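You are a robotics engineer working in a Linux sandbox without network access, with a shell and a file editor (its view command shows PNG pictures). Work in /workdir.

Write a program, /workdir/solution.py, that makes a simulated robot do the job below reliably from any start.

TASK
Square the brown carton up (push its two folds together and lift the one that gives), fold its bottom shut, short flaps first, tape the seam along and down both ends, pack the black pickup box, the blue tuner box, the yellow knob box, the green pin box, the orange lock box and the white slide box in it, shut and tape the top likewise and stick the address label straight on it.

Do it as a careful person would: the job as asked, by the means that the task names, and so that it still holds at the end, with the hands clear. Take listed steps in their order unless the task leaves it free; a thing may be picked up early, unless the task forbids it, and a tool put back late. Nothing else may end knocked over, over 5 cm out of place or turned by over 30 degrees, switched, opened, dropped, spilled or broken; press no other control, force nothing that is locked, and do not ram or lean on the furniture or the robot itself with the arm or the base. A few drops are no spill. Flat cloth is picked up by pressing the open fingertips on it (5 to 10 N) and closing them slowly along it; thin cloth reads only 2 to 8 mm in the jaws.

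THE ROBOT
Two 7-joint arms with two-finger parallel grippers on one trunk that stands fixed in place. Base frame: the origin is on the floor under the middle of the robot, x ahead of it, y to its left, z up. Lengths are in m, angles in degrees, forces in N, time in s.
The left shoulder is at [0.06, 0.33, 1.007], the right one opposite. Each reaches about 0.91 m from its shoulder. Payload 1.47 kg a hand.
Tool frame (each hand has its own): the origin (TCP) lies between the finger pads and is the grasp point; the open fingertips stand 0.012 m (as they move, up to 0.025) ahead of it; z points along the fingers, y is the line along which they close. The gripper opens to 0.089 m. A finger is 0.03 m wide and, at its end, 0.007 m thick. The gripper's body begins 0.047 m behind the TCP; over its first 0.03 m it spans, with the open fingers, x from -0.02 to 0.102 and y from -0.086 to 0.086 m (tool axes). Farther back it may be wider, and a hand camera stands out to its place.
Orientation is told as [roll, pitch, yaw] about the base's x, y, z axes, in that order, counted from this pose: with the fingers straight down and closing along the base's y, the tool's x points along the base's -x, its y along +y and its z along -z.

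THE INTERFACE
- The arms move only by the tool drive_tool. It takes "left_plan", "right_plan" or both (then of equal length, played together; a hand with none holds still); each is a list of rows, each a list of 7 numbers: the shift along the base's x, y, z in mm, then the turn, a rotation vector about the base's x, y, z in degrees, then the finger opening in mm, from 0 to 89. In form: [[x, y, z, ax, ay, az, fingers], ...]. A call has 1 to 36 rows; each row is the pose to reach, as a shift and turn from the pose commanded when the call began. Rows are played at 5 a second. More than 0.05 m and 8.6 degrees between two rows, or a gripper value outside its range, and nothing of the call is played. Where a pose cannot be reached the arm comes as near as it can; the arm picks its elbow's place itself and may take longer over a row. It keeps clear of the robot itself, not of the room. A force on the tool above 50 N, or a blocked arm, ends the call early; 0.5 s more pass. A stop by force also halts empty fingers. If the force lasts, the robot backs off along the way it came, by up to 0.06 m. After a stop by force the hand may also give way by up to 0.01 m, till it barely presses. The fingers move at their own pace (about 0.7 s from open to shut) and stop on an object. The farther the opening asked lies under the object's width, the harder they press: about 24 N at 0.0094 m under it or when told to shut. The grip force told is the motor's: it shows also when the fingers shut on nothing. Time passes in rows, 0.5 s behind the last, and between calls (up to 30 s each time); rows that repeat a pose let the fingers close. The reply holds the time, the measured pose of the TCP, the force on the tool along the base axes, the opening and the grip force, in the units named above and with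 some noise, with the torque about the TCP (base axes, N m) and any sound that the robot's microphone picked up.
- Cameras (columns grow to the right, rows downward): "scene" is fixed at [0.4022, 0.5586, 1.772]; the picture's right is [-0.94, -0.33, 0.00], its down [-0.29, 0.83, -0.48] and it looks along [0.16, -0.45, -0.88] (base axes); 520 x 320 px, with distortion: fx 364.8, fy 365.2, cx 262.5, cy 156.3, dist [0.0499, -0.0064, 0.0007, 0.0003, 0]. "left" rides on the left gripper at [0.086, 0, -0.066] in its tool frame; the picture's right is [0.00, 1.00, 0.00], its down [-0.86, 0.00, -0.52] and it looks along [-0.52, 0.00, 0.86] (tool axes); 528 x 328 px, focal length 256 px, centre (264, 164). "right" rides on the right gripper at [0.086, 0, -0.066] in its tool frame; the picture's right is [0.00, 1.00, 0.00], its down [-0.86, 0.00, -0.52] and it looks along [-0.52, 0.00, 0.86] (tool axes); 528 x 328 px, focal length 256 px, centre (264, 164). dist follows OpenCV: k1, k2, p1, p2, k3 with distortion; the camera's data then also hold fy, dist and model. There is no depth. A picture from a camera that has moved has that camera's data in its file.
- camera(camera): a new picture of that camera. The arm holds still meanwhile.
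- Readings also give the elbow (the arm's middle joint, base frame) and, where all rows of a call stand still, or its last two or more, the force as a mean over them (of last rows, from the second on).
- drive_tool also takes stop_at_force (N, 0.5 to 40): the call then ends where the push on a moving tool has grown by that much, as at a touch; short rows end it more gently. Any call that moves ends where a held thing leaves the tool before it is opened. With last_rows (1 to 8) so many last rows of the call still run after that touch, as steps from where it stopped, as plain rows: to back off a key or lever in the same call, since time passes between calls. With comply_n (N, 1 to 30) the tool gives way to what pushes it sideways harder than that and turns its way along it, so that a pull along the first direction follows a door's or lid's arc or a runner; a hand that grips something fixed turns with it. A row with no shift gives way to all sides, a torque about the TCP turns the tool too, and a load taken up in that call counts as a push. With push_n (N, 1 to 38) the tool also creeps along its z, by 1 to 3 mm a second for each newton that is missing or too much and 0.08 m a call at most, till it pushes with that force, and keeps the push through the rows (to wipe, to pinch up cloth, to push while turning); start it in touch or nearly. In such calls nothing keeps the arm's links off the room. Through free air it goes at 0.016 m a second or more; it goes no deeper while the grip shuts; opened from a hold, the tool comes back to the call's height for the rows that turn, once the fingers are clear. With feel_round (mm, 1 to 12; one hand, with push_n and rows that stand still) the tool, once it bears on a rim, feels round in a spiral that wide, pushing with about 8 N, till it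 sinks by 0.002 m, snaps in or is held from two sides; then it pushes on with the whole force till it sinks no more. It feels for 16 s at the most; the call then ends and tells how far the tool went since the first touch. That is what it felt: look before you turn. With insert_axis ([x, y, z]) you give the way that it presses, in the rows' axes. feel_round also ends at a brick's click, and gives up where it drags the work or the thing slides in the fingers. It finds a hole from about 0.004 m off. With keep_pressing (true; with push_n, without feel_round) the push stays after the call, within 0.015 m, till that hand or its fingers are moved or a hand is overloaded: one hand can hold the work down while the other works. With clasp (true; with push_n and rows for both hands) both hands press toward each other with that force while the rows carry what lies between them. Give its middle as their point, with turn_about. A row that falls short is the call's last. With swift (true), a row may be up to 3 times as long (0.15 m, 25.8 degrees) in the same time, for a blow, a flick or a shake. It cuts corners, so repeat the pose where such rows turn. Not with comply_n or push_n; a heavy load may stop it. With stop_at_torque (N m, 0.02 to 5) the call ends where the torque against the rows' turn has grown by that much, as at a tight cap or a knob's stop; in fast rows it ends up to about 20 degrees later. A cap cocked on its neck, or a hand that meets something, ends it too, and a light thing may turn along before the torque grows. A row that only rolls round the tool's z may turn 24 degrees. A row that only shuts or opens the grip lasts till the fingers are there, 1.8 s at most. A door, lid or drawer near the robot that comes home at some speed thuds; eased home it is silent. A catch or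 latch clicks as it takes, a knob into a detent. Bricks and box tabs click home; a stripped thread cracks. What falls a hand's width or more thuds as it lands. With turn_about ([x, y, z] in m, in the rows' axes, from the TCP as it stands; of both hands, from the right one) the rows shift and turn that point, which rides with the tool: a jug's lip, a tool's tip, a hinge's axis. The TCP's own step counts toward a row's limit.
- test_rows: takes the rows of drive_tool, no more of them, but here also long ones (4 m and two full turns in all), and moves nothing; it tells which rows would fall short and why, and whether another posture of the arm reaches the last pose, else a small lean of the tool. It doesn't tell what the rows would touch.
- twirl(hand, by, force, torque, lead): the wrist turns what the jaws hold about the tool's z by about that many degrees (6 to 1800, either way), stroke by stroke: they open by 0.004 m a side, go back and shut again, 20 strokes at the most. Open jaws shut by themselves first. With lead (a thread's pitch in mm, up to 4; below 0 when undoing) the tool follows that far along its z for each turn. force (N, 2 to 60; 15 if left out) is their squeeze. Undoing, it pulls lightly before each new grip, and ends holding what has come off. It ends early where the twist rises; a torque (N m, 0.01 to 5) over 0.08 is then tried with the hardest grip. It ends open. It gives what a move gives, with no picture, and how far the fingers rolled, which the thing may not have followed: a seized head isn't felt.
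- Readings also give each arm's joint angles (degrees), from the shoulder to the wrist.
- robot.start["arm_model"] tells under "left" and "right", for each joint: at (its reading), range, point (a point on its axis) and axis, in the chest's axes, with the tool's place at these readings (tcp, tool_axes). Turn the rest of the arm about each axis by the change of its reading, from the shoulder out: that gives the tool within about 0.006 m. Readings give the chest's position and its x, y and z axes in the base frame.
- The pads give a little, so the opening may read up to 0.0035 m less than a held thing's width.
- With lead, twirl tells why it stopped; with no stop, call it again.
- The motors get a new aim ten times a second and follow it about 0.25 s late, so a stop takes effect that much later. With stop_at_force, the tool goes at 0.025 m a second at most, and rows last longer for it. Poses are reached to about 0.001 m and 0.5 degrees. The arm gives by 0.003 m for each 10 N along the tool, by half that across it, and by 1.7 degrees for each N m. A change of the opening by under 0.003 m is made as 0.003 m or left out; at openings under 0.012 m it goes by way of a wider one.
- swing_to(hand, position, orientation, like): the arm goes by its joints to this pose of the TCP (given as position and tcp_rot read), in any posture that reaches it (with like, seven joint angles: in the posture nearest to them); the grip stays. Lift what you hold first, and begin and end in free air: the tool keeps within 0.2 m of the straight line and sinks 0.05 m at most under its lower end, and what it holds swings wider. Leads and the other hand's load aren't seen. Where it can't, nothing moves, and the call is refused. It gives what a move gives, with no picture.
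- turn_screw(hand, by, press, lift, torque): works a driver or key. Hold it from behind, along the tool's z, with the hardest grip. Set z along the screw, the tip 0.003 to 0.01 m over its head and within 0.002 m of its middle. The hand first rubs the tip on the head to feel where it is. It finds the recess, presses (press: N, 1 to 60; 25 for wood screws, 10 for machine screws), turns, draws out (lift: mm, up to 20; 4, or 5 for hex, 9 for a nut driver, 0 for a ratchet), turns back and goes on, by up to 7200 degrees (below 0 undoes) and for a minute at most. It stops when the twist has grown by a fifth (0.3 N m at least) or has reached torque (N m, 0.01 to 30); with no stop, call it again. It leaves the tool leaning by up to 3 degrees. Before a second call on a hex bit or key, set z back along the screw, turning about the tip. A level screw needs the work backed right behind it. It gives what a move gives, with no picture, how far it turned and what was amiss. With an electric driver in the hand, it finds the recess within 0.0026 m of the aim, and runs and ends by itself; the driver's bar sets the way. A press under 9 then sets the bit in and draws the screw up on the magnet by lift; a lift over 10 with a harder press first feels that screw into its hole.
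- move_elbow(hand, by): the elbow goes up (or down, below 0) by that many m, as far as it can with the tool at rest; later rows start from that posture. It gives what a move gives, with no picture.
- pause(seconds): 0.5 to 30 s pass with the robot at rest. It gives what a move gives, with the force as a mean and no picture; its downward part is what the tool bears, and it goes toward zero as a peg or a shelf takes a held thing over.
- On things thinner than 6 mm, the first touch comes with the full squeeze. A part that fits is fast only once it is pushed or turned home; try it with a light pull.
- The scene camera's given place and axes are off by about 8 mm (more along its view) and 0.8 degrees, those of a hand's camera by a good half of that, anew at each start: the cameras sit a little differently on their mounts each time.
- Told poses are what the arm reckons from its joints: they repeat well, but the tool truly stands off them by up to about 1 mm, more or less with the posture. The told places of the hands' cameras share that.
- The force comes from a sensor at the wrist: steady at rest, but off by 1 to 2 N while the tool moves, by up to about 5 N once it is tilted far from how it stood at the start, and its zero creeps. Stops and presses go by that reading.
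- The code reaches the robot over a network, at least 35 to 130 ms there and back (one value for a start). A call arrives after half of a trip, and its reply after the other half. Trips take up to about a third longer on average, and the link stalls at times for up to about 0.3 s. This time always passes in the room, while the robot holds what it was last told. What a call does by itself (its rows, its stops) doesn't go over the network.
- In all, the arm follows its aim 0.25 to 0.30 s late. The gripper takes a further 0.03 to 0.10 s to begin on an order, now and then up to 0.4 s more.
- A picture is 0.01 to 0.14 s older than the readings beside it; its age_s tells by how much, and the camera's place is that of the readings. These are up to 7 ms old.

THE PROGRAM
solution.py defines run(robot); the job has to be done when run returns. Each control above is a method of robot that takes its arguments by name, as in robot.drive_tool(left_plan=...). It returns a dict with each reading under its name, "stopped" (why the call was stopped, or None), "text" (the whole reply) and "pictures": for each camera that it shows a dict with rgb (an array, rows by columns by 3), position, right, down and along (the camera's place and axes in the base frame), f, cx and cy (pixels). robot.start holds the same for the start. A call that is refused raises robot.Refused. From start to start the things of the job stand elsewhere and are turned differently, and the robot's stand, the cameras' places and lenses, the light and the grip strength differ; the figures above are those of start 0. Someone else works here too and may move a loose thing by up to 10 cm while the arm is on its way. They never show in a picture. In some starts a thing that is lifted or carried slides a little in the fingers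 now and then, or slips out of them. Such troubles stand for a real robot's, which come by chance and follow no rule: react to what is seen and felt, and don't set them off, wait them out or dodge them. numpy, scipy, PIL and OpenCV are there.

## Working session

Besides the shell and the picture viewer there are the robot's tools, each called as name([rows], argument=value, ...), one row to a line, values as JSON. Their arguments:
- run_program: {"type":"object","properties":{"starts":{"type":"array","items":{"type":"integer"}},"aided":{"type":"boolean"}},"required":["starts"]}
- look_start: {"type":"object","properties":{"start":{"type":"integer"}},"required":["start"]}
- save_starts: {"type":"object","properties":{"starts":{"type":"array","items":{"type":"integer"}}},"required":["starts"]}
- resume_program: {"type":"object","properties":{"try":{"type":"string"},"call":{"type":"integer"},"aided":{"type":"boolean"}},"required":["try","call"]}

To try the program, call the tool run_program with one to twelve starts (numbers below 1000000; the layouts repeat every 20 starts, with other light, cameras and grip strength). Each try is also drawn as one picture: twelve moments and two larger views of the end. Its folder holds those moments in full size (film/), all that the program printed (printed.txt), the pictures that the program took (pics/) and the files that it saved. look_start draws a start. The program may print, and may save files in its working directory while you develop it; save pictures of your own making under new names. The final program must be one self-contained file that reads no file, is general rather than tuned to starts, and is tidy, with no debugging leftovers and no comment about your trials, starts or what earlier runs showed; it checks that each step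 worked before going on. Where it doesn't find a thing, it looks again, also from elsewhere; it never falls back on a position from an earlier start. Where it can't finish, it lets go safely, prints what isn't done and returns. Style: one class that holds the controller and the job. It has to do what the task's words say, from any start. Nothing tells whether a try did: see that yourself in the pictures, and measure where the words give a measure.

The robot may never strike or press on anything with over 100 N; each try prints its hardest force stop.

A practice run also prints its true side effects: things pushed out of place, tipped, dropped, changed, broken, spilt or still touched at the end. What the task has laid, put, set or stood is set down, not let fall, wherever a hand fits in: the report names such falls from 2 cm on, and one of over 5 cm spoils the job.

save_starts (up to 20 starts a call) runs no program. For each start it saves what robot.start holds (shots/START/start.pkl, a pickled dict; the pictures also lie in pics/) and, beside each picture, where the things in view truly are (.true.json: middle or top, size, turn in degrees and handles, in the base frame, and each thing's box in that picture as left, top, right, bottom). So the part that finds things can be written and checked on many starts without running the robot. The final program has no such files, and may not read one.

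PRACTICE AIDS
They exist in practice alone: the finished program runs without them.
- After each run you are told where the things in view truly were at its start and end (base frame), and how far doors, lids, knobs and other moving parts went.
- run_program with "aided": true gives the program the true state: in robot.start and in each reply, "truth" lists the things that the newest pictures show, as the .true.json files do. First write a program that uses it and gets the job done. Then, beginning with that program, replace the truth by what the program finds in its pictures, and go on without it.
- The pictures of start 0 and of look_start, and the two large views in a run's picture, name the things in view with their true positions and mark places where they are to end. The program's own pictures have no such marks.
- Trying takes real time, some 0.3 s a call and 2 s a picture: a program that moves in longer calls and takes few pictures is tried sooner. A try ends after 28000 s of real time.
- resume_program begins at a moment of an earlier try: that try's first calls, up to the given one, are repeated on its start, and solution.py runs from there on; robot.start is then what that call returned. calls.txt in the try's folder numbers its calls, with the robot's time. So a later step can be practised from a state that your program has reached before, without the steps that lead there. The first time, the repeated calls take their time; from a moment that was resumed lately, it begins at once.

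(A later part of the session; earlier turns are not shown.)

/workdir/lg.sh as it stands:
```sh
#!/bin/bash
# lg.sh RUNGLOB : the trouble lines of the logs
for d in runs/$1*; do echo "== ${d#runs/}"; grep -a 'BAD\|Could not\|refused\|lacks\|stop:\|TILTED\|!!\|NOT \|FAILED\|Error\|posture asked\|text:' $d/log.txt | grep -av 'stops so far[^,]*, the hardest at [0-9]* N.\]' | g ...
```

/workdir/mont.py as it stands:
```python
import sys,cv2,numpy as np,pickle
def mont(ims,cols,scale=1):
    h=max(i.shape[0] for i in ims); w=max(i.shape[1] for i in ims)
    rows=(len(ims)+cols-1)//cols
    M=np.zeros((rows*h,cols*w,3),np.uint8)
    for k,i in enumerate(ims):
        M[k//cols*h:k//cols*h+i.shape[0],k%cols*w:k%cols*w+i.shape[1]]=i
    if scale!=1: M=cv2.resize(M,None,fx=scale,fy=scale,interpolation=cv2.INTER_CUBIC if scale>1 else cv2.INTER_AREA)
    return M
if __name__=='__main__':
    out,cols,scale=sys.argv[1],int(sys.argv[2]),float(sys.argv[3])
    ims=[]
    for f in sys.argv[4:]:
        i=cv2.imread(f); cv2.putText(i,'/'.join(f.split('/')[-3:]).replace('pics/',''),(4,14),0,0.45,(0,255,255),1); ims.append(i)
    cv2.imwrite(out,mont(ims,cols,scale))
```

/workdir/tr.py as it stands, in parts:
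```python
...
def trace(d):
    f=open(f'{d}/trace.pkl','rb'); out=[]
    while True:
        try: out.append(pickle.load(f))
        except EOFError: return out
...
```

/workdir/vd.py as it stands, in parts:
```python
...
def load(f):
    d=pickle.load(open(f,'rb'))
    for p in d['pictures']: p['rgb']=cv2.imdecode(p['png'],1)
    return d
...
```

run_program(starts=[41,58,48,51,42,43,46,52,55,56], aided=true)

```text
start 41: the program ran to its end; ended at 1945 s after 1256 calls; force stops 0; side effects: none; picture: runs/096_start41/film.png
truly, at the start (base frame, m): brown carton middle [0.585, -0.18, 0.852], turned -55.0 degrees; black pickup box middle [0.667, 0.249, 0.866], turned -176.0 degrees; brown carton inside top [0.553, -0.203, 0.923], turned -55.0 degrees; blue tuner box middle [0.564, 0.252, 0.865], turned 126.0 degrees; yellow knob box middle [0.51, 0.008, 0.863], turned -25.0 degrees; green pin box middle [0.479, 0.237, 0.861], turned 81.0 degrees; orange lock box middle [0.631, 0.015, 0.863], turned -90.0 degrees; white slide box middle [0.594, 0.112, 0.865], turned 179.0 degrees; address label middle [0.77, -0.061, 0.932], turned -90.0 degrees; brown carton left bottom flap middle [0.502, -0.195, 0.858], turned to 0.0 degrees (shut 90.0, open 0.0); brown carton front bottom flap middle [0.518, -0.226, 0.852], turned to 0.0 degrees (shut 90.0, open 0.0); brown carton left wall middle [0.565, -0.151, 0.858], turned to 2.0 degrees (shut 90.0, open 0.0); brown carton left top flap middle [0.629, -0.107, 0.858], turned to 0.0 degrees (shut 90.0, open 0.0); brown carton back bottom flap middle [0.598, -0.342, 0.861], turned to 0.0 degrees (shut 90.0, open 0.0); brown carton front top flap middle [0.652, -0.134, 0.852], turned to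 0.0 degrees (shut 90.0, open 0.0); brown carton back wall middle [0.665, -0.295, 0.861], turned to 178.0 degrees (shut 90.0, open 0.0)
truly, at the end (base frame, m): brown carton middle [0.63, -0.209, 0.897], turned -63.0 degrees; address label middle [0.542, -0.255, 0.945], turned -152.0 degrees; brown carton back top flap middle [0.536, -0.263, 0.943], turned to 90.2 degrees (shut 90.0, open 0.0); brown carton back wall middle [0.504, -0.279, 0.897], turned to 92.1 degrees (shut 90.0, open 0.0)
truly, parts that move: brown carton left bottom flap turns from 90 (shut) to 0 (open) degrees: 0 at the start, -0.1 to 150.8 on the way, 89.7 at the end; brown carton front bottom flap turns from 90 (shut) to 0 (open) degrees: 0 at the start, 0 to 90.4 on the way, 90.1 at the end; brown carton left wall turns from 90 (shut) to 0 (open) degrees: 2 at the start, 2 to 135 on the way, 87.9 at the end; brown carton left top flap turns from 90 (shut) to 0 (open) degrees: 0 at the start, 0 to 144 on the way, 89.9 at the end; brown carton back bottom flap turns from 90 (shut) to 0 (open) degrees: 0 at the start, -2.3 to 90.5 on the way, 90 at the end; brown carton front top flap turns from 90 (shut) to 0 (open) degrees: 0 at the start, -79.7 to 90.3 on the way, 90.2 at the end; brown carton back wall turns from 90 (shut) to 0 (open) degrees: 178 at the start, 45 to 178 on the way, 92.1 at the end; brown carton back top flap turns from 90 (shut) to 0 (open) degrees: 0 at the start, -75.4 to 90.3 on the way, 90.2 at the end
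finished mishaps 3 call 1256 t=1945 real 1526 cpu 148

start 58: the program ran to its end; ended at 2901 s after 1782 calls; force stops 0; side effects: none; picture: runs/096_start58/film.png
truly, at the start (base frame, m): brown carton middle [0.555, -0.16, 0.852], turned -90.0 degrees; black pickup box middle [0.451, 0.033, 0.866], turned -2.0 degrees; brown carton inside top [0.515, -0.16, 0.923], turned -90.0 degrees; blue tuner box middle [0.466, 0.244, 0.865], turned -69.0 degrees; yellow knob box middle [0.548, 0.03, 0.863], turned -85.0 degrees; green pin box middle [0.641, 0.23, 0.861], turned -107.0 degrees; orange lock box middle [0.551, 0.179, 0.863], turned 129.0 degrees; white slide box middle [0.466, 0.11, 0.865], turned -6.0 degrees; address label middle [0.72, -0.061, 0.932], turned -90.0 degrees; brown carton left bottom flap middle [0.478, -0.125, 0.858], turned to 0.0 degrees (shut 90.0, open 0.0); brown carton front bottom flap middle [0.474, -0.16, 0.852], turned to 0.0 degrees (shut 90.0, open 0.0); brown carton left wall middle [0.555, -0.125, 0.858], turned to 2.0 degrees (shut 90.0, open 0.0); brown carton back bottom flap middle [0.474, -0.3, 0.861], turned to 0.0 degrees (shut 90.0, open 0.0); brown carton back wall middle [0.555, -0.3, 0.861], turned to 178.0 degrees (shut 90.0, open 0.0); brown carton left top flap middle [0.632, -0.125, 0.858], turned to 0.0 degrees (shut 90.0, open 0.0); brown carton front top flap middle [0.636, -0.16, 0.852], turned to 0.0 degrees (shut 90.0, open 0.0)
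truly, at the end (base frame, m): brown carton middle [0.591, -0.217, 0.897], turned -66.0 degrees; address label middle [0.72, -0.061, 0.932], turned -90.0 degrees; red tape gun middle [0.633, -0.562, 0.891], turned -82.0 degrees; brown carton front top flap middle [0.559, -0.231, 0.943], turned to 90.2 degrees (shut 90.0, open 0.0); brown carton left top flap middle [0.498, -0.182, 0.939], turned to 89.9 degrees (shut 90.0, open 0.0); brown carton left wall middle [0.483, -0.15, 0.897], turned to 88.9 degrees (shut 90.0, open 0.0); tip tinner tin middle [1.02, -0.51, 0.855], turned -90.0 degrees; soldering block middle [1.01, -0.59, 0.862], turned -90.0 degrees; soldering iron cradle middle [1.035, -0.348, 0.873], turned -90.0 degrees
truly, parts that move: brown carton left bottom flap turns from 90 (shut) to 0 (open) degrees: 0 at the start, 0 to 149.3 on the way, 89.7 at the end; brown carton front bottom flap turns from 90 (shut) to 0 (open) degrees: 0 at the start, 0 to 90.3 on the way, 90 at the end; brown carton left wall turns from 90 (shut) to 0 (open) degrees: 2 at the start, 2 to 135 on the way, 88.9 at the end; brown carton back bottom flap turns from 90 (shut) to 0 (open) degrees: 0 at the start, -1.9 to 90.3 on the way, 90 at the end; brown carton back wall turns from 90 (shut) to 0 (open) degrees: 178 at the start, 45 to 178 on the way, 91.1 at the end; brown carton left top flap turns from 90 (shut) to 0 (open) degrees: 0 at the start, -0.6 to 143.8 on the way, 89.9 at the end; brown carton front top flap turns from 90 (shut) to 0 (open) degrees: 0 at the start, -80.6 to 90.3 on the way, 90.2 at the end; brown carton back top flap turns from 90 (shut) to 0 (open) degrees: 0 at the start, -75.1 to 90.3 on the way, 90.2 at the end
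gave up at clear the hands mishaps 13 call 1782 t=2901 real 2256 cpu 398

start 48: the program ran to its end; ended at 1394 s after 903 calls; force stops 0; side effects: none; picture: runs/096_start48/film.png
truly, at the start (base frame, m): brown carton middle [0.576, -0.131, 0.852], turned -90.0 degrees; black pickup box middle [0.505, 0.079, 0.866], turned -92.0 degrees; brown carton inside top [0.537, -0.131, 0.923], turned -90.0 degrees; blue tuner box middle [0.518, 0.194, 0.865], turned -97.0 degrees; yellow knob box middle [0.589, 0.029, 0.863], turned -43.0 degrees; green pin box middle [0.673, 0.103, 0.861], turned 124.0 degrees; orange lock box middle [0.634, 0.27, 0.863], turned -63.0 degrees; white slide box middle [0.676, 0.19, 0.865], turned 35.0 degrees; address label middle [0.77, -0.011, 0.932], turned -90.0 degrees; brown carton left bottom flap middle [0.499, -0.096, 0.858], turned to 0.0 degrees (shut 90.0, open 0.0); brown carton front bottom flap middle [0.495, -0.131, 0.852], turned to 0.0 degrees (shut 90.0, open 0.0); brown carton back bottom flap middle [0.496, -0.271, 0.861], turned to 0.0 degrees (shut 90.0, open 0.0); brown carton left wall middle [0.576, -0.096, 0.858], turned to 2.0 degrees (shut 90.0, open 0.0); brown carton back wall middle [0.577, -0.271, 0.861], turned to 178.0 degrees (shut 90.0, open 0.0); brown carton left top flap middle [0.653, -0.095, 0.858], turned to 0.0 degrees (shut 90.0, open 0.0)
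truly, at the end (base frame, m): brown carton middle [0.498, -0.241, 0.897], turned 121.0 degrees; black pickup box middle [0.522, -0.191, 0.872], turned -148.0 degrees; brown carton inside top [0.56, -0.205, 0.858], turned 121.0 degrees; blue tuner box middle [0.555, -0.242, 0.871], turned -150.0 degrees; yellow knob box middle [0.598, -0.181, 0.866], turned -60.0 degrees; green pin box middle [0.561, -0.203, 0.898], turned 120.0 degrees; orange lock box middle [0.528, 0.024, 0.863], turned -73.0 degrees; white slide box middle [0.676, 0.19, 0.865], turned 35.0 degrees; address label middle [0.77, -0.011, 0.932], turned -90.0 degrees; brown carton front top flap middle [0.476, -0.254, 0.968], turned to -45.3 degrees (shut 90.0, open 0.0); brown carton left top flap middle [0.613, -0.296, 0.975], turned to -0.3 degrees (shut 90.0, open 0.0)
truly, parts that move: brown carton left bottom flap turns from 90 (shut) to 0 (open) degrees: 0 at the start, 0 to 142.6 on the way, 89.7 at the end; brown carton front bottom flap turns from 90 (shut) to 0 (open) degrees: 0 at the start, 0 to 90.3 on the way, 90 at the end; brown carton back bottom flap turns from 90 (shut) to 0 (open) degrees: 0 at the start, -2.1 to 90.3 on the way, 90 at the end; brown carton left wall turns from 90 (shut) to 0 (open) degrees: 2 at the start, 2 to 135 on the way, 88.4 at the end; brown carton back wall turns from 90 (shut) to 0 (open) degrees: 178 at the start, 45 to 178 on the way, 91.6 at the end; brown carton left top flap turns from 90 (shut) to 0 (open) degrees: 0 at the start, -0.3 to 0 on the way, -0.3 at the end; brown carton front top flap turns from 90 (shut) to 0 (open) degrees: 0 at the start, -78.7 to 0.8 on the way, -45.3 at the end; brown carton back top flap turns from 90 (shut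) to 0 (open) degrees: 0 at the start, -76.5 to 0.6 on the way, -43.8 at the end
gave up at pack the orange box mishaps 5 call 903 t=1394 real 1123 cpu 139

start 51: the program ran to its end; ended at 1875 s after 1204 calls; force stops 0; side effects: none; picture: runs/096_start51/film.png
truly, at the start (base frame, m): black pickup box middle [0.533, -0.079, 0.866], turned -76.0 degrees; brown carton inside top [0.571, -0.319, 0.923], turned -73.0 degrees; blue tuner box middle [0.53, 0.041, 0.865], turned 27.0 degrees; yellow knob box middle [0.653, -0.102, 0.863], turned 97.0 degrees; green pin box middle [0.556, 0.145, 0.861], turned -28.0 degrees; orange lock box middle [0.642, 0.131, 0.863], turned -10.0 degrees; white slide box middle [0.684, 0.014, 0.865], turned -92.0 degrees; address label middle [0.77, -0.161, 0.932], turned -90.0 degrees; brown carton left bottom flap middle [0.524, -0.297, 0.858], turned to 0.0 degrees (shut 90.0, open 0.0); brown carton front bottom flap middle [0.531, -0.332, 0.852], turned to 0.0 degrees (shut 90.0, open 0.0); brown carton left wall middle [0.598, -0.274, 0.858], turned to 2.0 degrees (shut 90.0, open 0.0); brown carton back bottom flap middle [0.573, -0.465, 0.861], turned to 0.0 degrees (shut 90.0, open 0.0); brown carton left top flap middle [0.672, -0.251, 0.858], turned to 0.0 degrees (shut 90.0, open 0.0); brown carton right bottom flap middle [0.587, -0.498, 0.854], turned to -0.0 degrees (shut 90.0, open 0.0); brown carton back wall middle [0.65, -0.441, 0.861], turned to 178.0 degrees (shut 90.0, open 0.0); brown carton front top flap middle [0.686, -0.283, 0.852], turned to 0.0 degrees (shut 90.0, open 0.0)
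truly, at the end (base frame, m): brown carton middle [0.623, -0.259, 0.897], turned -62.0 degrees; address label middle [0.534, -0.307, 0.946], turned 28.0 degrees; brown carton back top flap middle [0.529, -0.313, 0.944], turned to 88.5 degrees (shut 90.0, open 0.0); brown carton back wall middle [0.498, -0.33, 0.897], turned to 91.9 degrees (shut 90.0, open 0.0); brown carton right top flap middle [0.593, -0.358, 0.939], turned to 89.6 degrees (shut 90.0, open 0.0); brown carton left top flap middle [0.528, -0.231, 0.939], turned to 89.6 degrees (shut 90.0, open 0.0); brown carton right wall middle [0.61, -0.389, 0.897], turned to 88.1 degrees (shut 90.0, open 0.0); brown carton front top flap middle [0.591, -0.276, 0.944], turned to 88.4 degrees (shut 90.0, open 0.0)
truly, parts that move: brown carton left bottom flap turns from 90 (shut) to 0 (open) degrees: 0 at the start, 0 to 144.5 on the way, 89.7 at the end; brown carton front bottom flap turns from 90 (shut) to 0 (open) degrees: 0 at the start, 0 to 90.3 on the way, 90.1 at the end; brown carton left wall turns from 90 (shut) to 0 (open) degrees: 2 at the start, 2 to 135 on the way, 88.1 at the end; brown carton back bottom flap turns from 90 (shut) to 0 (open) degrees: 0 at the start, -2.6 to 90.4 on the way, 90 at the end; brown carton left top flap turns from 90 (shut) to 0 (open) degrees: 0 at the start, -0.6 to 145.8 on the way, 89.6 at the end; brown carton right bottom flap turns from 90 (shut) to 0 (open) degrees: -0 at the start, -0 to 155.6 on the way, 89.7 at the end; brown carton back wall turns from 90 (shut) to 0 (open) degrees: 178 at the start, 45 to 178 on the way, 91.9 at the end; brown carton front top flap turns from 90 (shut) to 0 (open) degrees: 0 at the start, -78.1 to 88.5 on the way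, 88.4 at the end
finished mishaps 3 call 1204 t=1875 real 1529 cpu 154

start 42: the program ran to its end; ended at 1710 s after 1095 calls; force stops 0; side effects: none; picture: runs/096_start42/film.png
truly, at the start (base frame, m): brown carton middle [0.555, -0.11, 0.852], turned -90.0 degrees; black pickup box middle [0.432, 0.101, 0.866], turned 80.0 degrees; brown carton inside top [0.515, -0.11, 0.923], turned -90.0 degrees; blue tuner box middle [0.474, 0.269, 0.865], turned 62.0 degrees; yellow knob box middle [0.548, 0.08, 0.863], turned -85.0 degrees; green pin box middle [0.623, 0.046, 0.861], turned -38.0 degrees; orange lock box middle [0.57, 0.286, 0.863], turned -17.0 degrees; white slide box middle [0.609, 0.193, 0.865], turned -66.0 degrees; address label middle [0.72, -0.011, 0.932], turned -90.0 degrees; brown carton left bottom flap middle [0.478, -0.075, 0.858], turned to 0.0 degrees (shut 90.0, open 0.0); brown carton front bottom flap middle [0.474, -0.11, 0.852], turned to 0.0 degrees (shut 90.0, open 0.0); brown carton back bottom flap middle [0.474, -0.25, 0.861], turned to 0.0 degrees (shut 90.0, open 0.0); brown carton left wall middle [0.555, -0.075, 0.858], turned to 2.0 degrees (shut 90.0, open 0.0); brown carton right bottom flap middle [0.478, -0.285, 0.854], turned to -0.0 degrees (shut 90.0, open 0.0); brown carton back wall middle [0.555, -0.25, 0.861], turned to 178.0 degrees (shut 90.0, open 0.0); brown carton right wall middle [0.555, -0.285, 0.854], turned to 2.0 degrees (shut 90.0, open 0.0)
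truly, at the end (base frame, m): brown carton middle [0.595, -0.168, 0.897], turned -66.0 degrees; address label middle [0.499, -0.21, 0.945], turned -157.0 degrees; brown carton back top flap middle [0.497, -0.211, 0.943], turned to 90.1 degrees (shut 90.0, open 0.0); brown carton right top flap middle [0.558, -0.262, 0.939], turned to 89.8 degrees (shut 90.0, open 0.0); brown carton back wall middle [0.464, -0.225, 0.897], turned to 90.2 degrees (shut 90.0, open 0.0)
truly, parts that move: brown carton left bottom flap turns from 90 (shut) to 0 (open) degrees: 0 at the start, -0.3 to 141 on the way, 89.7 at the end; brown carton front bottom flap turns from 90 (shut) to 0 (open) degrees: 0 at the start, 0 to 90.3 on the way, 90 at the end; brown carton back bottom flap turns from 90 (shut) to 0 (open) degrees: 0 at the start, -2.5 to 90.4 on the way, 90 at the end; brown carton left wall turns from 90 (shut) to 0 (open) degrees: 2 at the start, 2 to 135 on the way, 89.8 at the end; brown carton right bottom flap turns from 90 (shut) to 0 (open) degrees: -0 at the start, -0 to 150.8 on the way, 89.7 at the end; brown carton back wall turns from 90 (shut) to 0 (open) degrees: 178 at the start, 45 to 178 on the way, 90.2 at the end; brown carton right wall turns from 90 (shut) to 0 (open) degrees: 2 at the start, 2 to 135 on the way, 89.8 at the end; brown carton back top flap turns from 90 (shut) to 0 (open) degrees: 0 at the start, -72.1 to 90.3 on the way, 90.1 at the end
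  return _methods._mean(a, axis=axis, dtype=dtype,
  ret = um.true_divide(
finished mishaps 1 call 1095 t=1710 real 1413 cpu 160

start 43: the program ran to its end; ended at 1873 s after 1223 calls; force stops 0; side effects: none; picture: runs/096_start43/film.png
truly, at the start (base frame, m): brown carton middle [0.573, -0.103, 0.852], turned -73.0 degrees; black pickup box middle [0.506, 0.133, 0.866], turned -26.0 degrees; brown carton inside top [0.535, -0.115, 0.923], turned -73.0 degrees; blue tuner box middle [0.513, 0.279, 0.865], turned -96.0 degrees; yellow knob box middle [0.618, 0.22, 0.863], turned -74.0 degrees; green pin box middle [0.674, 0.35, 0.861], turned -4.0 degrees; orange lock box middle [0.674, 0.124, 0.863], turned -60.0 degrees; white slide box middle [0.59, 0.092, 0.865], turned -104.0 degrees; address label middle [0.77, 0.039, 0.932], turned -90.0 degrees; brown carton left bottom flap middle [0.488, -0.092, 0.858], turned to 0.0 degrees (shut 90.0, open 0.0); brown carton front bottom flap middle [0.495, -0.127, 0.852], turned to 0.0 degrees (shut 90.0, open 0.0); brown carton left wall middle [0.563, -0.07, 0.858], turned to 2.0 degrees (shut 90.0, open 0.0); brown carton back bottom flap middle [0.535, -0.261, 0.861], turned to 0.0 degrees (shut 90.0, open 0.0); brown carton left top flap middle [0.637, -0.047, 0.858], turned to 0.0 degrees (shut 90.0, open 0.0); brown carton back wall middle [0.613, -0.237, 0.861], turned to 178.0 degrees (shut 90.0, open 0.0); brown carton front top flap middle [0.651, -0.08, 0.852], turned to 0.0 degrees (shut 90.0, open 0.0)
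truly, at the end (base frame, m): brown carton middle [0.624, -0.113, 0.897], turned -61.0 degrees; address label middle [0.536, -0.165, 0.945], turned -151.0 degrees
truly, parts that move: brown carton left bottom flap turns from 90 (shut) to 0 (open) degrees: 0 at the start, -0.5 to 145.6 on the way, 89.7 at the end; brown carton front bottom flap turns from 90 (shut) to 0 (open) degrees: 0 at the start, 0 to 90.3 on the way, 90 at the end; brown carton left wall turns from 90 (shut) to 0 (open) degrees: 2 at the start, 2 to 135 on the way, 89.8 at the end; brown carton back bottom flap turns from 90 (shut) to 0 (open) degrees: 0 at the start, -2.4 to 90.3 on the way, 90 at the end; brown carton left top flap turns from 90 (shut) to 0 (open) degrees: 0 at the start, -0.5 to 146.5 on the way, 89.9 at the end; brown carton back wall turns from 90 (shut) to 0 (open) degrees: 178 at the start, 45 to 178 on the way, 90.2 at the end; brown carton front top flap turns from 90 (shut) to 0 (open) degrees: 0 at the start, -78.1 to 90.3 on the way, 90.2 at the end; brown carton back top flap turns from 90 (shut) to 0 (open) degrees: 0 at the start, -77 to 90.3 on the way, 90.2 at the end
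finished mishaps 3 call 1223 t=1873 real 4734 cpu 157

start 46: the program ran to its end; ended at 2014 s after 1323 calls; force stops 0; side effects: none; picture: runs/096_start46/film.png
truly, at the start (base frame, m): black pickup box middle [0.561, 0.086, 0.866], turned -176.0 degrees; brown carton inside top [0.616, -0.148, 0.923], turned -74.0 degrees; blue tuner box middle [0.557, 0.181, 0.865], turned -108.0 degrees; yellow knob box middle [0.646, 0.101, 0.863], turned -80.0 degrees; green pin box middle [0.658, 0.183, 0.861], turned -140.0 degrees; orange lock box middle [0.737, 0.168, 0.863], turned 102.0 degrees; white slide box middle [0.643, 0.297, 0.865], turned 61.0 degrees; address label middle [0.82, -0.011, 0.932], turned -90.0 degrees; brown carton left bottom flap middle [0.57, -0.125, 0.858], turned to 0.0 degrees (shut 90.0, open 0.0); brown carton front bottom flap middle [0.576, -0.16, 0.852], turned to 0.0 degrees (shut 90.0, open 0.0); brown carton left wall middle [0.645, -0.104, 0.858], turned to 2.0 degrees (shut 90.0, open 0.0); brown carton back bottom flap middle [0.615, -0.294, 0.861], turned to 0.0 degrees (shut 90.0, open 0.0)
truly, at the end (base frame, m): brown carton middle [0.659, -0.16, 0.897], turned -59.0 degrees; address label middle [0.573, -0.214, 0.945], turned -149.0 degrees
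truly, parts that move: brown carton left bottom flap turns from 90 (shut) to 0 (open) degrees: 0 at the start, 0 to 147.3 on the way, 89.7 at the end; brown carton front bottom flap turns from 90 (shut) to 0 (open) degrees: 0 at the start, 0 to 90.4 on the way, 90 at the end; brown carton left wall turns from 90 (shut) to 0 (open) degrees: 2 at the start, 2 to 135 on the way, 89.1 at the end; brown carton back bottom flap turns from 90 (shut) to 0 (open) degrees: 0 at the start, -2.5 to 90.4 on the way, 90 at the end; brown carton back wall turns from 90 (shut) to 0 (open) degrees: 178 at the start, 45 to 178 on the way, 90.9 at the end; brown carton left top flap turns from 90 (shut) to 0 (open) degrees: 0 at the start, -0.4 to 139.9 on the way, 89.9 at the end; brown carton front top flap turns from 90 (shut) to 0 (open) degrees: 0 at the start, -80.6 to 90.3 on the way, 90.1 at the end; brown carton back top flap turns from 90 (shut) to 0 (open) degrees: 0 at the start, -72.4 to 90.3 on the way, 90.2 at the end
finished mishaps 3 call 1323 t=2014 real 6134 cpu 160

start 52: the program ran to its end; ended at 1951 s after 1241 calls; force stops 0; side effects: none; picture: runs/096_start52/film.png
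truly, at the start (base frame, m): brown carton middle [0.594, -0.297, 0.852], turned -81.0 degrees; black pickup box middle [0.519, -0.087, 0.866], turned -98.0 degrees; brown carton inside top [0.555, -0.303, 0.923], turned -81.0 degrees; blue tuner box middle [0.498, 0.041, 0.865], turned -21.0 degrees; yellow knob box middle [0.597, -0.107, 0.863], turned -86.0 degrees; green pin box middle [0.649, 0.091, 0.861], turned -54.0 degrees; orange lock box middle [0.688, -0.062, 0.863], turned -18.0 degrees; white slide box middle [0.612, 0.007, 0.865], turned 7.0 degrees; address label middle [0.77, -0.161, 0.932], turned -90.0 degrees; brown carton left bottom flap middle [0.512, -0.274, 0.858], turned to 0.0 degrees (shut 90.0, open 0.0); brown carton front bottom flap middle [0.513, -0.31, 0.852], turned to 0.0 degrees (shut 90.0, open 0.0); brown carton back bottom flap middle [0.534, -0.448, 0.861], turned to 0.0 degrees (shut 90.0, open 0.0); brown carton left wall middle [0.589, -0.263, 0.858], turned to 2.0 degrees (shut 90.0, open 0.0); brown carton back wall middle [0.615, -0.436, 0.861], turned to 178.0 degrees (shut 90.0, open 0.0); brown carton left top flap middle [0.665, -0.251, 0.858], turned to 0.0 degrees (shut 90.0, open 0.0); brown carton front top flap middle [0.674, -0.285, 0.852], turned to 0.0 degrees (shut 90.0, open 0.0)
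truly, at the end (base frame, m): brown carton middle [0.629, -0.257, 0.897], turned -64.0 degrees; address label middle [0.541, -0.304, 0.945], turned 27.0 degrees; brown carton back top flap middle [0.535, -0.31, 0.943], turned to 90.3 degrees (shut 90.0, open 0.0); brown carton back wall middle [0.503, -0.326, 0.897], turned to 92.2 degrees (shut 90.0, open 0.0); brown carton right top flap middle [0.596, -0.356, 0.939], turned to 89.9 degrees (shut 90.0, open 0.0); brown carton left top flap middle [0.535, -0.227, 0.939], turned to 89.9 degrees (shut 90.0, open 0.0); brown carton right wall middle [0.613, -0.387, 0.897], turned to 87.8 degrees (shut 90.0, open 0.0)
truly, parts that move: brown carton left bottom flap turns from 90 (shut) to 0 (open) degrees: 0 at the start, 0 to 148 on the way, 89.7 at the end; brown carton front bottom flap turns from 90 (shut) to 0 (open) degrees: 0 at the start, -1.2 to 90.3 on the way, 90 at the end; brown carton back bottom flap turns from 90 (shut) to 0 (open) degrees: 0 at the start, -2.5 to 90.4 on the way, 90 at the end; brown carton left wall turns from 90 (shut) to 0 (open) degrees: 2 at the start, 2 to 128.8 on the way, 87.8 at the end; brown carton back wall turns from 90 (shut) to 0 (open) degrees: 178 at the start, 51.2 to 178 on the way, 92.2 at the end; brown carton left top flap turns from 90 (shut) to 0 (open) degrees: 0 at the start, -0.4 to 144.3 on the way, 89.9 at the end; brown carton front top flap turns from 90 (shut) to 0 (open) degrees: 0 at the start, -78.7 to 90.3 on the way, 90.2 at the end; brown carton back top flap turns from 90 (shut) to 0 (open) degrees: 0 at the start, -76.4 to 90.3 on the way, 90.3 at the end
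finished mishaps 3 call 1241 t=1950 real 1514 cpu 158

start 55: the program ran to its end; ended at 1953 s after 1267 calls; force stops 0; side effects: none; picture: runs/096_start55/film.png
truly, at the start (base frame, m): brown carton middle [0.551, -0.226, 0.852], turned -83.0 degrees; black pickup box middle [0.464, 0.019, 0.866], turned -77.0 degrees; brown carton inside top [0.512, -0.231, 0.923], turned -83.0 degrees; blue tuner box middle [0.507, 0.127, 0.865], turned -86.0 degrees; yellow knob box middle [0.624, 0.162, 0.863], turned -75.0 degrees; green pin box middle [0.618, 0.085, 0.861], turned 94.0 degrees; orange lock box middle [0.627, -0.015, 0.863], turned -110.0 degrees; white slide box middle [0.551, -0.019, 0.865], turned -78.0 degrees; address label middle [0.72, -0.111, 0.932], turned -90.0 degrees; brown carton left bottom flap middle [0.47, -0.201, 0.858], turned to 0.0 degrees (shut 90.0, open 0.0); brown carton front bottom flap middle [0.47, -0.236, 0.852], turned to 0.0 degrees (shut 90.0, open 0.0); brown carton left wall middle [0.546, -0.191, 0.858], turned to 2.0 degrees (shut 90.0, open 0.0); brown carton back bottom flap middle [0.488, -0.375, 0.861], turned to 0.0 degrees (shut 90.0, open 0.0); brown carton back wall middle [0.569, -0.365, 0.861], turned to 178.0 degrees (shut 90.0, open 0.0); brown carton left top flap middle [0.623, -0.181, 0.858], turned to 0.0 degrees (shut 90.0, open 0.0); brown carton front top flap middle [0.632, -0.216, 0.852], turned to 0.0 degrees (shut 90.0, open 0.0)
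truly, at the end (base frame, m): brown carton middle [0.596, -0.281, 0.897], turned -68.0 degrees; address label middle [0.504, -0.322, 0.945], turned -159.0 degrees; brown carton back top flap middle [0.497, -0.324, 0.943], turned to 90.2 degrees (shut 90.0, open 0.0); brown carton back wall middle [0.464, -0.338, 0.897], turned to 91.5 degrees (shut 90.0, open 0.0); brown carton left top flap middle [0.504, -0.243, 0.939], turned to 89.9 degrees (shut 90.0, open 0.0); brown carton front top flap middle [0.562, -0.294, 0.943], turned to 90.1 degrees (shut 90.0, open 0.0)
truly, parts that move: brown carton left bottom flap turns from 90 (shut) to 0 (open) degrees: 0 at the start, 0 to 151.1 on the way, 89.7 at the end; brown carton front bottom flap turns from 90 (shut) to 0 (open) degrees: 0 at the start, 0 to 90.3 on the way, 90 at the end; brown carton left wall turns from 90 (shut) to 0 (open) degrees: 2 at the start, 2 to 135 on the way, 88.5 at the end; brown carton back bottom flap turns from 90 (shut) to 0 (open) degrees: 0 at the start, -2.2 to 90.4 on the way, 90 at the end; brown carton back wall turns from 90 (shut) to 0 (open) degrees: 178 at the start, 45 to 178 on the way, 91.5 at the end; brown carton left top flap turns from 90 (shut) to 0 (open) degrees: 0 at the start, -0.7 to 145.6 on the way, 89.9 at the end; brown carton front top flap turns from 90 (shut) to 0 (open) degrees: 0 at the start, -81.4 to 90.3 on the way, 90.1 at the end; brown carton back top flap turns from 90 (shut) to 0 (open) degrees: 0 at the start, -73.7 to 90.3 on the way, 90.2 at the end
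finished mishaps 5 call 1267 t=1953 real 1561 cpu 145

start 56: the program ran to its end; ended at 90 s after 97 calls; force stops 0; side effects: none; picture: runs/096_start56/film.png
truly, at the start (base frame, m): brown carton middle [0.472, -0.083, 0.852], turned -87.0 degrees; black pickup box middle [0.396, 0.118, 0.866], turned 176.0 degrees; brown carton inside top [0.432, -0.085, 0.923], turned -87.0 degrees; blue tuner box middle [0.405, 0.261, 0.865], turned -121.0 degrees; yellow knob box middle [0.486, 0.154, 0.863], turned 68.0 degrees; green pin box middle [0.518, 0.287, 0.861], turned -5.0 degrees; orange lock box middle [0.586, 0.07, 0.863], turned -110.0 degrees; white slide box middle [0.603, 0.203, 0.865], turned -82.0 degrees; address label middle [0.67, -0.011, 0.932], turned -90.0 degrees; brown carton left bottom flap middle [0.393, -0.051, 0.858], turned to 0.0 degrees (shut 90.0, open 0.0); brown carton front bottom flap middle [0.391, -0.086, 0.852], turned to 0.0 degrees (shut 90.0, open 0.0); brown carton back bottom flap middle [0.397, -0.226, 0.861], turned to 0.0 degrees (shut 90.0, open 0.0); brown carton left wall middle [0.47, -0.048, 0.858], turned to 2.0 degrees (shut 90.0, open 0.0); brown carton back wall middle [0.478, -0.223, 0.861], turned to 178.0 degrees (shut 90.0, open 0.0); brown carton left top flap middle [0.548, -0.044, 0.858], turned to 0.0 degrees (shut 90.0, open 0.0); brown carton front top flap middle [0.553, -0.079, 0.852], turned to 0.0 degrees (shut 90.0, open 0.0)
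truly, at the end (base frame, m): brown carton middle [0.472, -0.083, 0.852], turned -87.0 degrees; black pickup box middle [0.396, 0.118, 0.866], turned 176.0 degrees; brown carton inside top [0.432, -0.085, 0.923], turned -87.0 degrees; blue tuner box middle [0.405, 0.261, 0.865], turned -121.0 degrees; yellow knob box middle [0.486, 0.154, 0.863], turned 68.0 degrees; green pin box middle [0.518, 0.287, 0.861], turned -5.0 degrees; orange lock box middle [0.586, 0.07, 0.863], turned -110.0 degrees; white slide box middle [0.603, 0.203, 0.865], turned -82.0 degrees; address label middle [0.67, -0.011, 0.932], turned -90.0 degrees; red tape gun middle [0.562, -0.44, 0.879], turned 9.0 degrees; brown carton back bottom flap middle [0.397, -0.226, 0.861], turned to 0.0 degrees (shut 90.0, open 0.0)
truly, parts that move: brown carton left bottom flap turns from 90 (shut) to 0 (open) degrees: 0 at the start, 0 to 0 on the way, 0 at the end; brown carton front bottom flap turns from 90 (shut) to 0 (open) degrees: 0 at the start, 0 to 0 on the way, 0 at the end; brown carton back bottom flap turns from 90 (shut) to 0 (open) degrees: 0 at the start, 0 to 0 on the way, 0 at the end; brown carton left wall turns from 90 (shut) to 0 (open) degrees: 2 at the start, 2 to 2 on the way, 2 at the end; brown carton back wall turns from 90 (shut) to 0 (open) degrees: 178 at the start, 178 to 178 on the way, 178 at the end; brown carton left top flap turns from 90 (shut) to 0 (open) degrees: 0 at the start, 0 to 0 on the way, 0 at the end; brown carton front top flap turns from 90 (shut) to 0 (open) degrees: 0 at the start, 0 to 0 on the way, 0 at the end; brown carton back top flap turns from 90 (shut) to 0 (open) degrees: 0 at the start, 0 to 0 on the way, 0 at the end
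gave up at find the things mishaps 3 call 97 t=90 real 91 cpu 15
```

```bash
cd /workdir; N=14 W=170 ./lg.sh 096
```

```text
== 096_start41
   posture asked [ 55. -60.  -7. 140.  61. -14. -65.] got [ 55. -60.  -8. 142.  53. -14. -57.]
   stop: stopped in row 3 (right hand): the held thing left the tool; the commanded pose is now the measured one {} [0.0, 70.5]
   stop: stopped in row 14 (right hand): the held thing left the tool; the commanded pose is now the measured one {'right': (11.0, 42.0)} [40.800000000000004, 0.0]
   !! a thing slipped out of the fingers q [-11.0, 21.0, 61.0, 100.0, -16.0, 41.0, -6.0] [-78.0, -1.0, 66.0, 124.0, 53.0, 24.0, 19.0] gap 186 balls 20,10
Could not put the tape gun back: a thing slipped out of the fingers
#591 t=932 TILTED black pickup box 7
#634 t=1008 TILTED blue tuner box 7
Could not fold the long top flaps: a long flap still stands up
   text: ['heard: snap, rip']
   stop: stopped in row 4 (left hand): the held thing left the tool; the commanded pose is now the measured one {'right': (11.0, 42.0)} [40.0, 22.0]
   posture asked [-169.   34.  151.  127.   -2.   39.  -19.] got [-160.   37.  145.  126.  -11.   40.  -12.]
   posture asked [-169.   33.  152.  126.   -0.   39.  -21.] got [-160.   36.  145.  126.  -10.   39.  -13.]
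   refused left [18. 40. 34. 79. 21. 17. 54.] it found no way there; nothing moved
   refused left [20. 30. 27. 93. 34. -8. 53.] it found no way there; nothing moved
== 096_start42
   refused left [ 38.   5.  16.  72. -32. 105.  73.] it found no way there; nothing moved
   refused left [ 33.  11.  23.  66. -35. 106. 108.] it found no way there; nothing moved
   travel lacks 20 mm
   refused left [ 33.  11.  23.  66. -35. 106. 108.] it found no way there; nothing moved
   refused left [ 23.  15.  40.  60. -42. 113.  97.] it found no way there; nothing moved
   refused left [  6.  18.  63.  64. -47. 112. 114.] it found no way there; nothing moved
   travel lacks 20 mm
   refused left [  6.  18.  63.  64. -47. 112. 114.] it found no way there; nothing moved
   refused left [ 40.  22.  24.  42. -45. 125. 100.] it found no way there; nothing moved
   posture asked [ 63.  32.  44.   7. -82. 162.  88.] got [ 36.  22.  61.  31. -56. 156. 109.]
   posture asked [ 68.  31.   8.  15. -55. 149.  85.] got [ 60.  26.  28.  24. -62. 149.  92.]
   refused left [ 73.  29. -28.  24. -29. 136.  82.] it found no way there; nothing moved
   refused left [ 85.  36.  14.  11. -77. 166.  80.] it found no way there; nothing moved
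   posture asked [ 50. -58.  -6. 118. -27.  80.  91.] got [ 17. -58.   2. 119.  -2.  73.  70.]
== 096_start43
   refused left [ 36.   6.  17.  72. -31. 104.  72.] it found no way there; nothing moved
   posture asked [ 50.  22.  23.  27. -53. 133.  97.] got [ 54.  20.  11.  30. -45. 130.  97.]
   refused left [ 41.  17.  23.  46. -44. 119. 103.] it found no way there; nothing moved
   refused left [ 33.  11.  23.  66. -35. 106. 108.] it found no way there; nothing moved
   refused left [ 25.  21.  58.  46. -61. 126. 107.] it found no way there; nothing moved
   refused left [ 58.  31.  35.  15. -82. 164.  90.] it found no way there; nothing moved
   posture asked [-14. -34.  56. 147.  40. -31. -76.] got [-23. -44.  55. 151.  13. -27. -46.]
#561 t=882 TILTED black pickup box 7
#599 t=949 TILTED blue tuner box 7
Could not fold the long top flaps: a long flap still stands up
   refused left [-10.  33.  58.  92.   9.  41.  54.] it found no way there; nothing moved
   travel lacks 20 mm
   refused left [-10.  33.  58.  92.   9.  41.  54.] it found no way there; nothing moved
   travel lacks 20 mm
== 096_start46
   refused left [ 33.  11.  23.  66. -35. 106. 108.] it found no way there; nothing moved
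   travel lacks 20 mm
   refused left [ 33.  11.  23.  66. -35. 106. 108.] it found no way there; nothing moved
   travel lacks 20 mm
   refused left [ 33.  11.  23.  66. -35. 106. 108.] it found no way there; nothing moved
   stop: stopped in row 3 (right hand): the held thing left the tool; the commanded pose is now the measured one {} [0.0, 69.8]
Could not stand it up: the carton does not stand square
   refused left [ -12.   31.   47.   71.   22.   75. -144.] it found no way there; nothing moved
   travel lacks 20 mm
   refused left [ -12.   31.   47.   71.   22.   75. -144.] it found no way there; nothing moved
   travel lacks 20 mm
   refused left [ -12.   31.   47.   71.   22.   75. -144.] it found no way there; nothing moved
   refused left [ -25.   44.   75.   72.   -1.   73. -132.] it found no way there; nothing moved
   travel lacks 20 mm
== 096_start48
   posture asked [ 56. -60.  -8. 140.  61. -14. -65.] got [ 55. -60.  -9. 142.  51. -13. -55.]
   stop: stopped in row 3 (right hand): the held thing left the tool; the commanded pose is now the measured one {} [0.0, 69.9]
   posture asked [-171.   35.  155.  129.   -3.   38.  -16.] got [-161.   39.  148.  128.  -14.   39.   -8.]
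   posture asked [-16. -18.  80. 149.  41. -53. -97.] got [-32. -65.  68. 154. -13. -40. -22.]
   posture asked [-39. -30. 100. 146.  37. -56. -82.] got [-35. -56.  86. 150.  20. -45. -48.]
#534 t=834 TILTED black pickup box 7
   stop: stopped in row 4 (right hand): the held thing left the tool; the commanded pose is now the measured one {'right': (np.float64(40.099999999999994), 65.19999999999
   !! a thing slipped out of the fingers q [42.0, -44.0, -55.0, 132.0, 11.0, 69.0, -150.0] [18.0, 33.0, 35.0, 89.0, -13.0, 45.0, -19.0] gap 124 balls 28,20
Could not pack the blue box: a thing slipped out of the fingers
   refused left [  -7.   23.   37.   77.   32.   77. -150.] it found no way there; nothing moved
   travel lacks 20 mm
   refused left [  -7.   23.   37.   77.   32.   77. -150.] it found no way there; nothing moved
   travel lacks 20 mm
   refused left [  -7.   23.   37.   77.   32.   77. -150.] it found no way there; nothing moved
== 096_start51
   stop: stopped in row 5 (right hand): the held thing left the tool; the commanded pose is now the measured one {} [0.0, 60.900000000000006]
   stop: stopped in row 3 (right hand): the held thing left the tool; the commanded pose is now the measured one {} [0.0, 69.9]
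#88 t=137 BAD d4 box orange [0.66 0.31] NONE 
#166 t=272 BAD d8 box orange [0.64 0.35] err [-2.4 -6.5  0. ] -4.6 at [0.64  0.124] -15
   posture asked [113.  19. -53. 130.  22. -50. -89.] got [  32.   16.   40.  127.   31.  -58. -119.]
#545 t=878 TILTED black pickup box 7
#581 t=937 TILTED blue tuner box 7
#668 t=1084  d58 is_at orange False BAD [ 0.    0.6   2.51 -1.76] err [-0.9  0.7  0. ] 1.7 at [0.641 0.132] -8
Could not pack the orange box: the orange box is not where it was
   stop: stopped in row 5 (left hand): the held thing left the tool; the commanded pose is now the measured one {'left': (np.float64(44.95), 69.9)} [40.0, 0.0]
   !! a thing slipped out of the fingers q [-18.0, 31.0, 44.0, 92.0, -2.0, 60.0, -78.0] [-3.0, -32.0, -19.0, 105.0, -10.0, 105.0, -42.0] gap 520 balls 0,0
Could not pack the orange box: a thing slipped out of the fingers
#740 t=1183  d65 is_at orange False BAD [0.1  0.62 1.88 0.37] err [-0.7 -0.3  0. ] 0.1 at [0.633 0.122] -4
Could not pack the orange box: the orange box is not where it was
== 096_start52
#145 t=239 BAD d6 box white [0.32 0.21] NONE 
   posture asked [112.  19. -52. 130.  21. -50. -89.] got [  32.   16.   38.  127.   29.  -58. -118.]
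   posture asked [42. 55. 10. 10. -3. 93. 76.] got [46. 39. -8. 38. 13. 80. 72.]
#530 t=851 TILTED black pickup box 7
Could not pack the blue box: the box is not between the fingers 67.6
   refused left [  22.  -20.   -1.  117.   38.   59. -134.] it found no way there; nothing moved
   refused left [  32.    7.    6.   97.   42.   50. -132.] it found no way there; nothing moved
   travel lacks 20 mm
   refused left [  32.    7.    6.   97.   42.   50. -132.] it found no way there; nothing moved
#565 t=898 BAD d46 box blue [0 0] NONE 
#590 t=945 TILTED blue tuner box 7
   stop: stopped in row 7 (right hand): the held thing left the tool; the commanded pose is now the measured one {'right': (np.float64(46.6), 71.2)} [42.5, 41.8]
   !! a thing slipped out of the fingers q [-2.0, -32.0, -19.0, 105.0, -10.0, 105.0, -42.0] [1.0, 4.0, 34.0, 107.0, -3.0, 60.0, -1.0] gap 419 balls 0,24
Could not pack the green box: a thing slipped out of the fingers
== 096_start55
#66 t=105 BAD d2 carton [0.55 1.  ] [ 561 -300  -82    1   -2    0    3    0    1    0] err [ 1 -4  1 -1 -2  0  3  0] 
Could not tape the bottom from the other end: the tape does not run off its roll
#351 t=558 BAD d28 seat [0.19] False w 22.0 False
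Could not tape the bottom from the other end: the tape does not run off its roll
#425 t=670 BAD d37 seat [0.19] False w 22.0 False
#429 t=680 BAD d39 seat [0.18] False w 22.0 False
#564 t=883 BAD d53 there False [ 0.42  0.57  0.94 -0.37 -0.5   1.86] true off [ 0  1  0  2 -5 -4 -4  2]
Could not set it upright: the carton is not where it was
#650 t=1024 TILTED black pickup box 6
#676 t=1070 TILTED blue tuner box 8
   text: ['left hand out of reach, approached as far as the arm can: row 5 (row 5: the arm is stretched; short by 0.005 m and 0.0 degrees)']
   refused left [29. 45. 36. 63. -1. 43. 66.] it found no way there; nothing moved
   travel lacks 20 mm
   refused left [29. 45. 36. 63. -1. 43. 66.] it found no way there; nothing moved
== 096_start56
   refused left [ 33.  11.  23.  66. -35. 106. 108.] it found no way there; nothing moved
   travel lacks 20 mm
   refused left [ 33.  11.  23.  66. -35. 106. 108.] it found no way there; nothing moved
   travel lacks 20 mm
   refused left [ 33.  11.  23.  66. -35. 106. 108.] it found no way there; nothing moved
   refused left [  6.  18.  63.  64. -47. 112. 114.] it found no way there; nothing moved
   travel lacks 20 mm
   refused left [  6.  18.  63.  64. -47. 112. 114.] it found no way there; nothing moved
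   travel lacks 20 mm
   refused left [  6.  18.  63.  64. -47. 112. 114.] it found no way there; nothing moved
   refused left [ 98.  17. -63.  68. -14.  99.  96.] it found no way there; nothing moved
   travel lacks 20 mm
   refused left [ 98.  17. -63.  68. -14.  99.  96.] it found no way there; nothing moved
   travel lacks 20 mm
== 096_start58
#59 t=71 BAD d1 carton [0.56 1.  ] [ 554 -229  -88    3   -1    0    4    3    1    0] err [-1  1  2  1 -1  0  4  3] 
Could not tape the bottom from one end: the tape gun has slid in the fingers
Could not tape the bottom from one end: the tape gun has slid in the fingers
#581 t=949 TILTED black pickup box 8
#614 t=1012 TILTED blue tuner box 8
#712 t=1181  d74 is_at orange False BAD [ 0.17  0.6   8.11 -0.95] err [-0.6  0.5  0. ] 1.7 at [0.55 0.18] -49
Could not pack the orange box: the orange box is not where it was
   stop: stopped in row 5 (right hand): the held thing left the tool; the commanded pose is now the measured one {'right': (np.float64(44.95), 69.9)} [0.0, 40.0]
   !! a thing slipped out of the fingers q [60.0, -51.0, -63.0, 128.0, -1.0, 65.0, -138.0] [-31.0, 35.0, 87.0, 102.0, -32.0, 77.0, -68.0] gap 237 balls 28,20
Could not pack the orange box: a thing slipped out of the fingers
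   refused left [  21.   -0.    2.   88.   22.   78. -144.] it found no way there; nothing moved
   refused left [  -1.   20.   33.   61.   34.   93. -141.] it found no way there; nothing moved
   travel lacks 20 mm
   refused left [  15.   12.   13.   71.   28.   87. -144.] it found no way there; nothing moved
```

```bash
cd /workdir && cat tr.py; cat > /tmp/a.py <<'EOF'
from tr import *
import glob,os
from vd import load
for d in sorted(glob.glob('runs/096*')+glob.glob('runs/093*')):
    T=trace(d); ref=[t for t in T if isinstance(t[3],str)]
    sc=[p for f in sorted(glob.glob(d+'/look*.pkl'))[:1] for p in load(f)['pictures'] if p['camera']=='scene']
    r0=[t[3] for t in T if not isinstance(t[3],str) and 'chest position' in t[3]][0]
    print(d,len(ref),sc and sc[0]['position'],r0['chest position'],set(t[3][:60] for t in ref))
EOF
PYTHONPATH=. python /tmp/a.py; head -30 runs/096_start56/log.txt | cut -c1-150; head -30 runs/096_start56/calls.txt | cut -c1-200
```

```text
import pickle,glob,sys; from core import *
np.set_printoptions(linewidth=220,suppress=True)
def trace(d):
    f=open(f'{d}/trace.pkl','rb'); out=[]
    while True:
        try: out.append(pickle.load(f))
        except EOFError: return out
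def swings(pattern):
    for d in sorted(glob.glob(pattern)):
        last=None
        for n,k,a,r in trace(d):
            if k=='swing_to' and last: h=a['hand']; yield d,n,h,vec(*last[h+'_joint angles']),vec(*a['like']),r if isinstance(r,str) else vec(*r[h+'_joint angles']),vec(*last[HANDS[h=='left']+'_joint angles']),last
            if isinstance(r,dict) and 'left_joint angles' in r: last=r
#0 t=0 STEP 0 find the things
   survey_pictures: [0, 0] cost 1.3 L 0.7 R 0.6 gap 58
   refused left [ 33.  11.  23.  66. -35. 106. 108.] it found no way there; nothing moved
   travel lacks 20 mm
   refused left [ 33.  11.  23.  66. -35. 106. 108.] it found no way there; nothing moved
   travel lacks 20 mm
   refused left [ 33.  11.  23.  66. -35. 106. 108.] it found no way there; nothing moved
   survey_pictures: [0, 0] cost 1.3 L 0.6 R 0.6 gap 58
   refused left [  6.  18.  63.  64. -47. 112. 114.] it found no way there; nothing moved
   travel lacks 20 mm
   refused left [  6.  18.  63.  64. -47. 112. 114.] it found no way there; nothing moved
   travel lacks 20 mm
   refused left [  6.  18.  63.  64. -47. 112. 114.] it found no way there; nothing moved
   survey_pictures: [0, 0] cost 1.7 L 1.1 R 0.6 gap 58
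   refused left [ 98.  17. -63.  68. -14.  99.  96.] it found no way there; nothing moved
   travel lacks 20 mm
   refused left [ 98.  17. -63.  68. -14.  99.  96.] it found no way there; nothing moved
   travel lacks 20 mm
   refused left [ 98.  17. -63.  68. -14.  99.  96.] it found no way there; nothing moved
   survey_pictures: [0, 0] cost 2.2 L 1.6 R 0.6 gap 58
   refused left [-75. -25. 101.  68.  -4.  98.  90.] it found no way there; nothing moved
   travel lacks 20 mm
   refused left [-75. -25. 101.  68.  -4.  98.  90.] it found no way there; nothing moved
   travel lacks 20 mm
   refused left [-75. -25. 101.  68.  -4.  98.  90.] it found no way there; nothing moved
Could not find the things: the arms cannot reach the work
#29 t=28 RECOVER
   survey_pictures: [0, 0] cost 1.0 L 0.4 R 0.6 gap 58
   refused left [ 33.  11.  23.  66. -35. 106. 108.] it found no way there; nothing moved
   travel lacks 20 mm
1 1.5 s swing_to
2 3.1 s swing_to
3 4.6 s swing_to
4 6.2 s swing_to
5 7.7 s swing_to
6 9.3 s swing_to
7 10.9 s swing_to
8 12.8 s swing_to
9 14.1 s swing_to
10 15.4 s swing_to
11 18.0 s swing_to
12 19.4 s swing_to
13 20.8 s swing_to
14 23.3 s swing_to
15 24.8 s swing_to
16 26.3 s swing_to
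17 27.8 s swing_to
18 30.2 s swing_to
19 31.6 s swing_to
20 35.3 s swing_to
21 36.8 s swing_to
22 39.4 s swing_to
23 40.9 s swing_to
24 42.5 s swing_to
25 44.2 s swing_to
26 46.4 s swing_to
27 47.8 s swing_to
28 49.6 s swing_to
29 53.0 s swing_to
30 54.5 s swing_toTraceback (most recent call last):
  File "/tmp/a.py", line 1, in <module>
    from tr import *
  File "/workdir/tr.py", line 1, in <module>
    import pickle,glob,sys; from core import *
                            ^^^^^^^^^^^^^^^^^^
  File "/workdir/core.py", line 5, in <module>
    import cv2
ModuleNotFoundError: No module named 'cv2'
```

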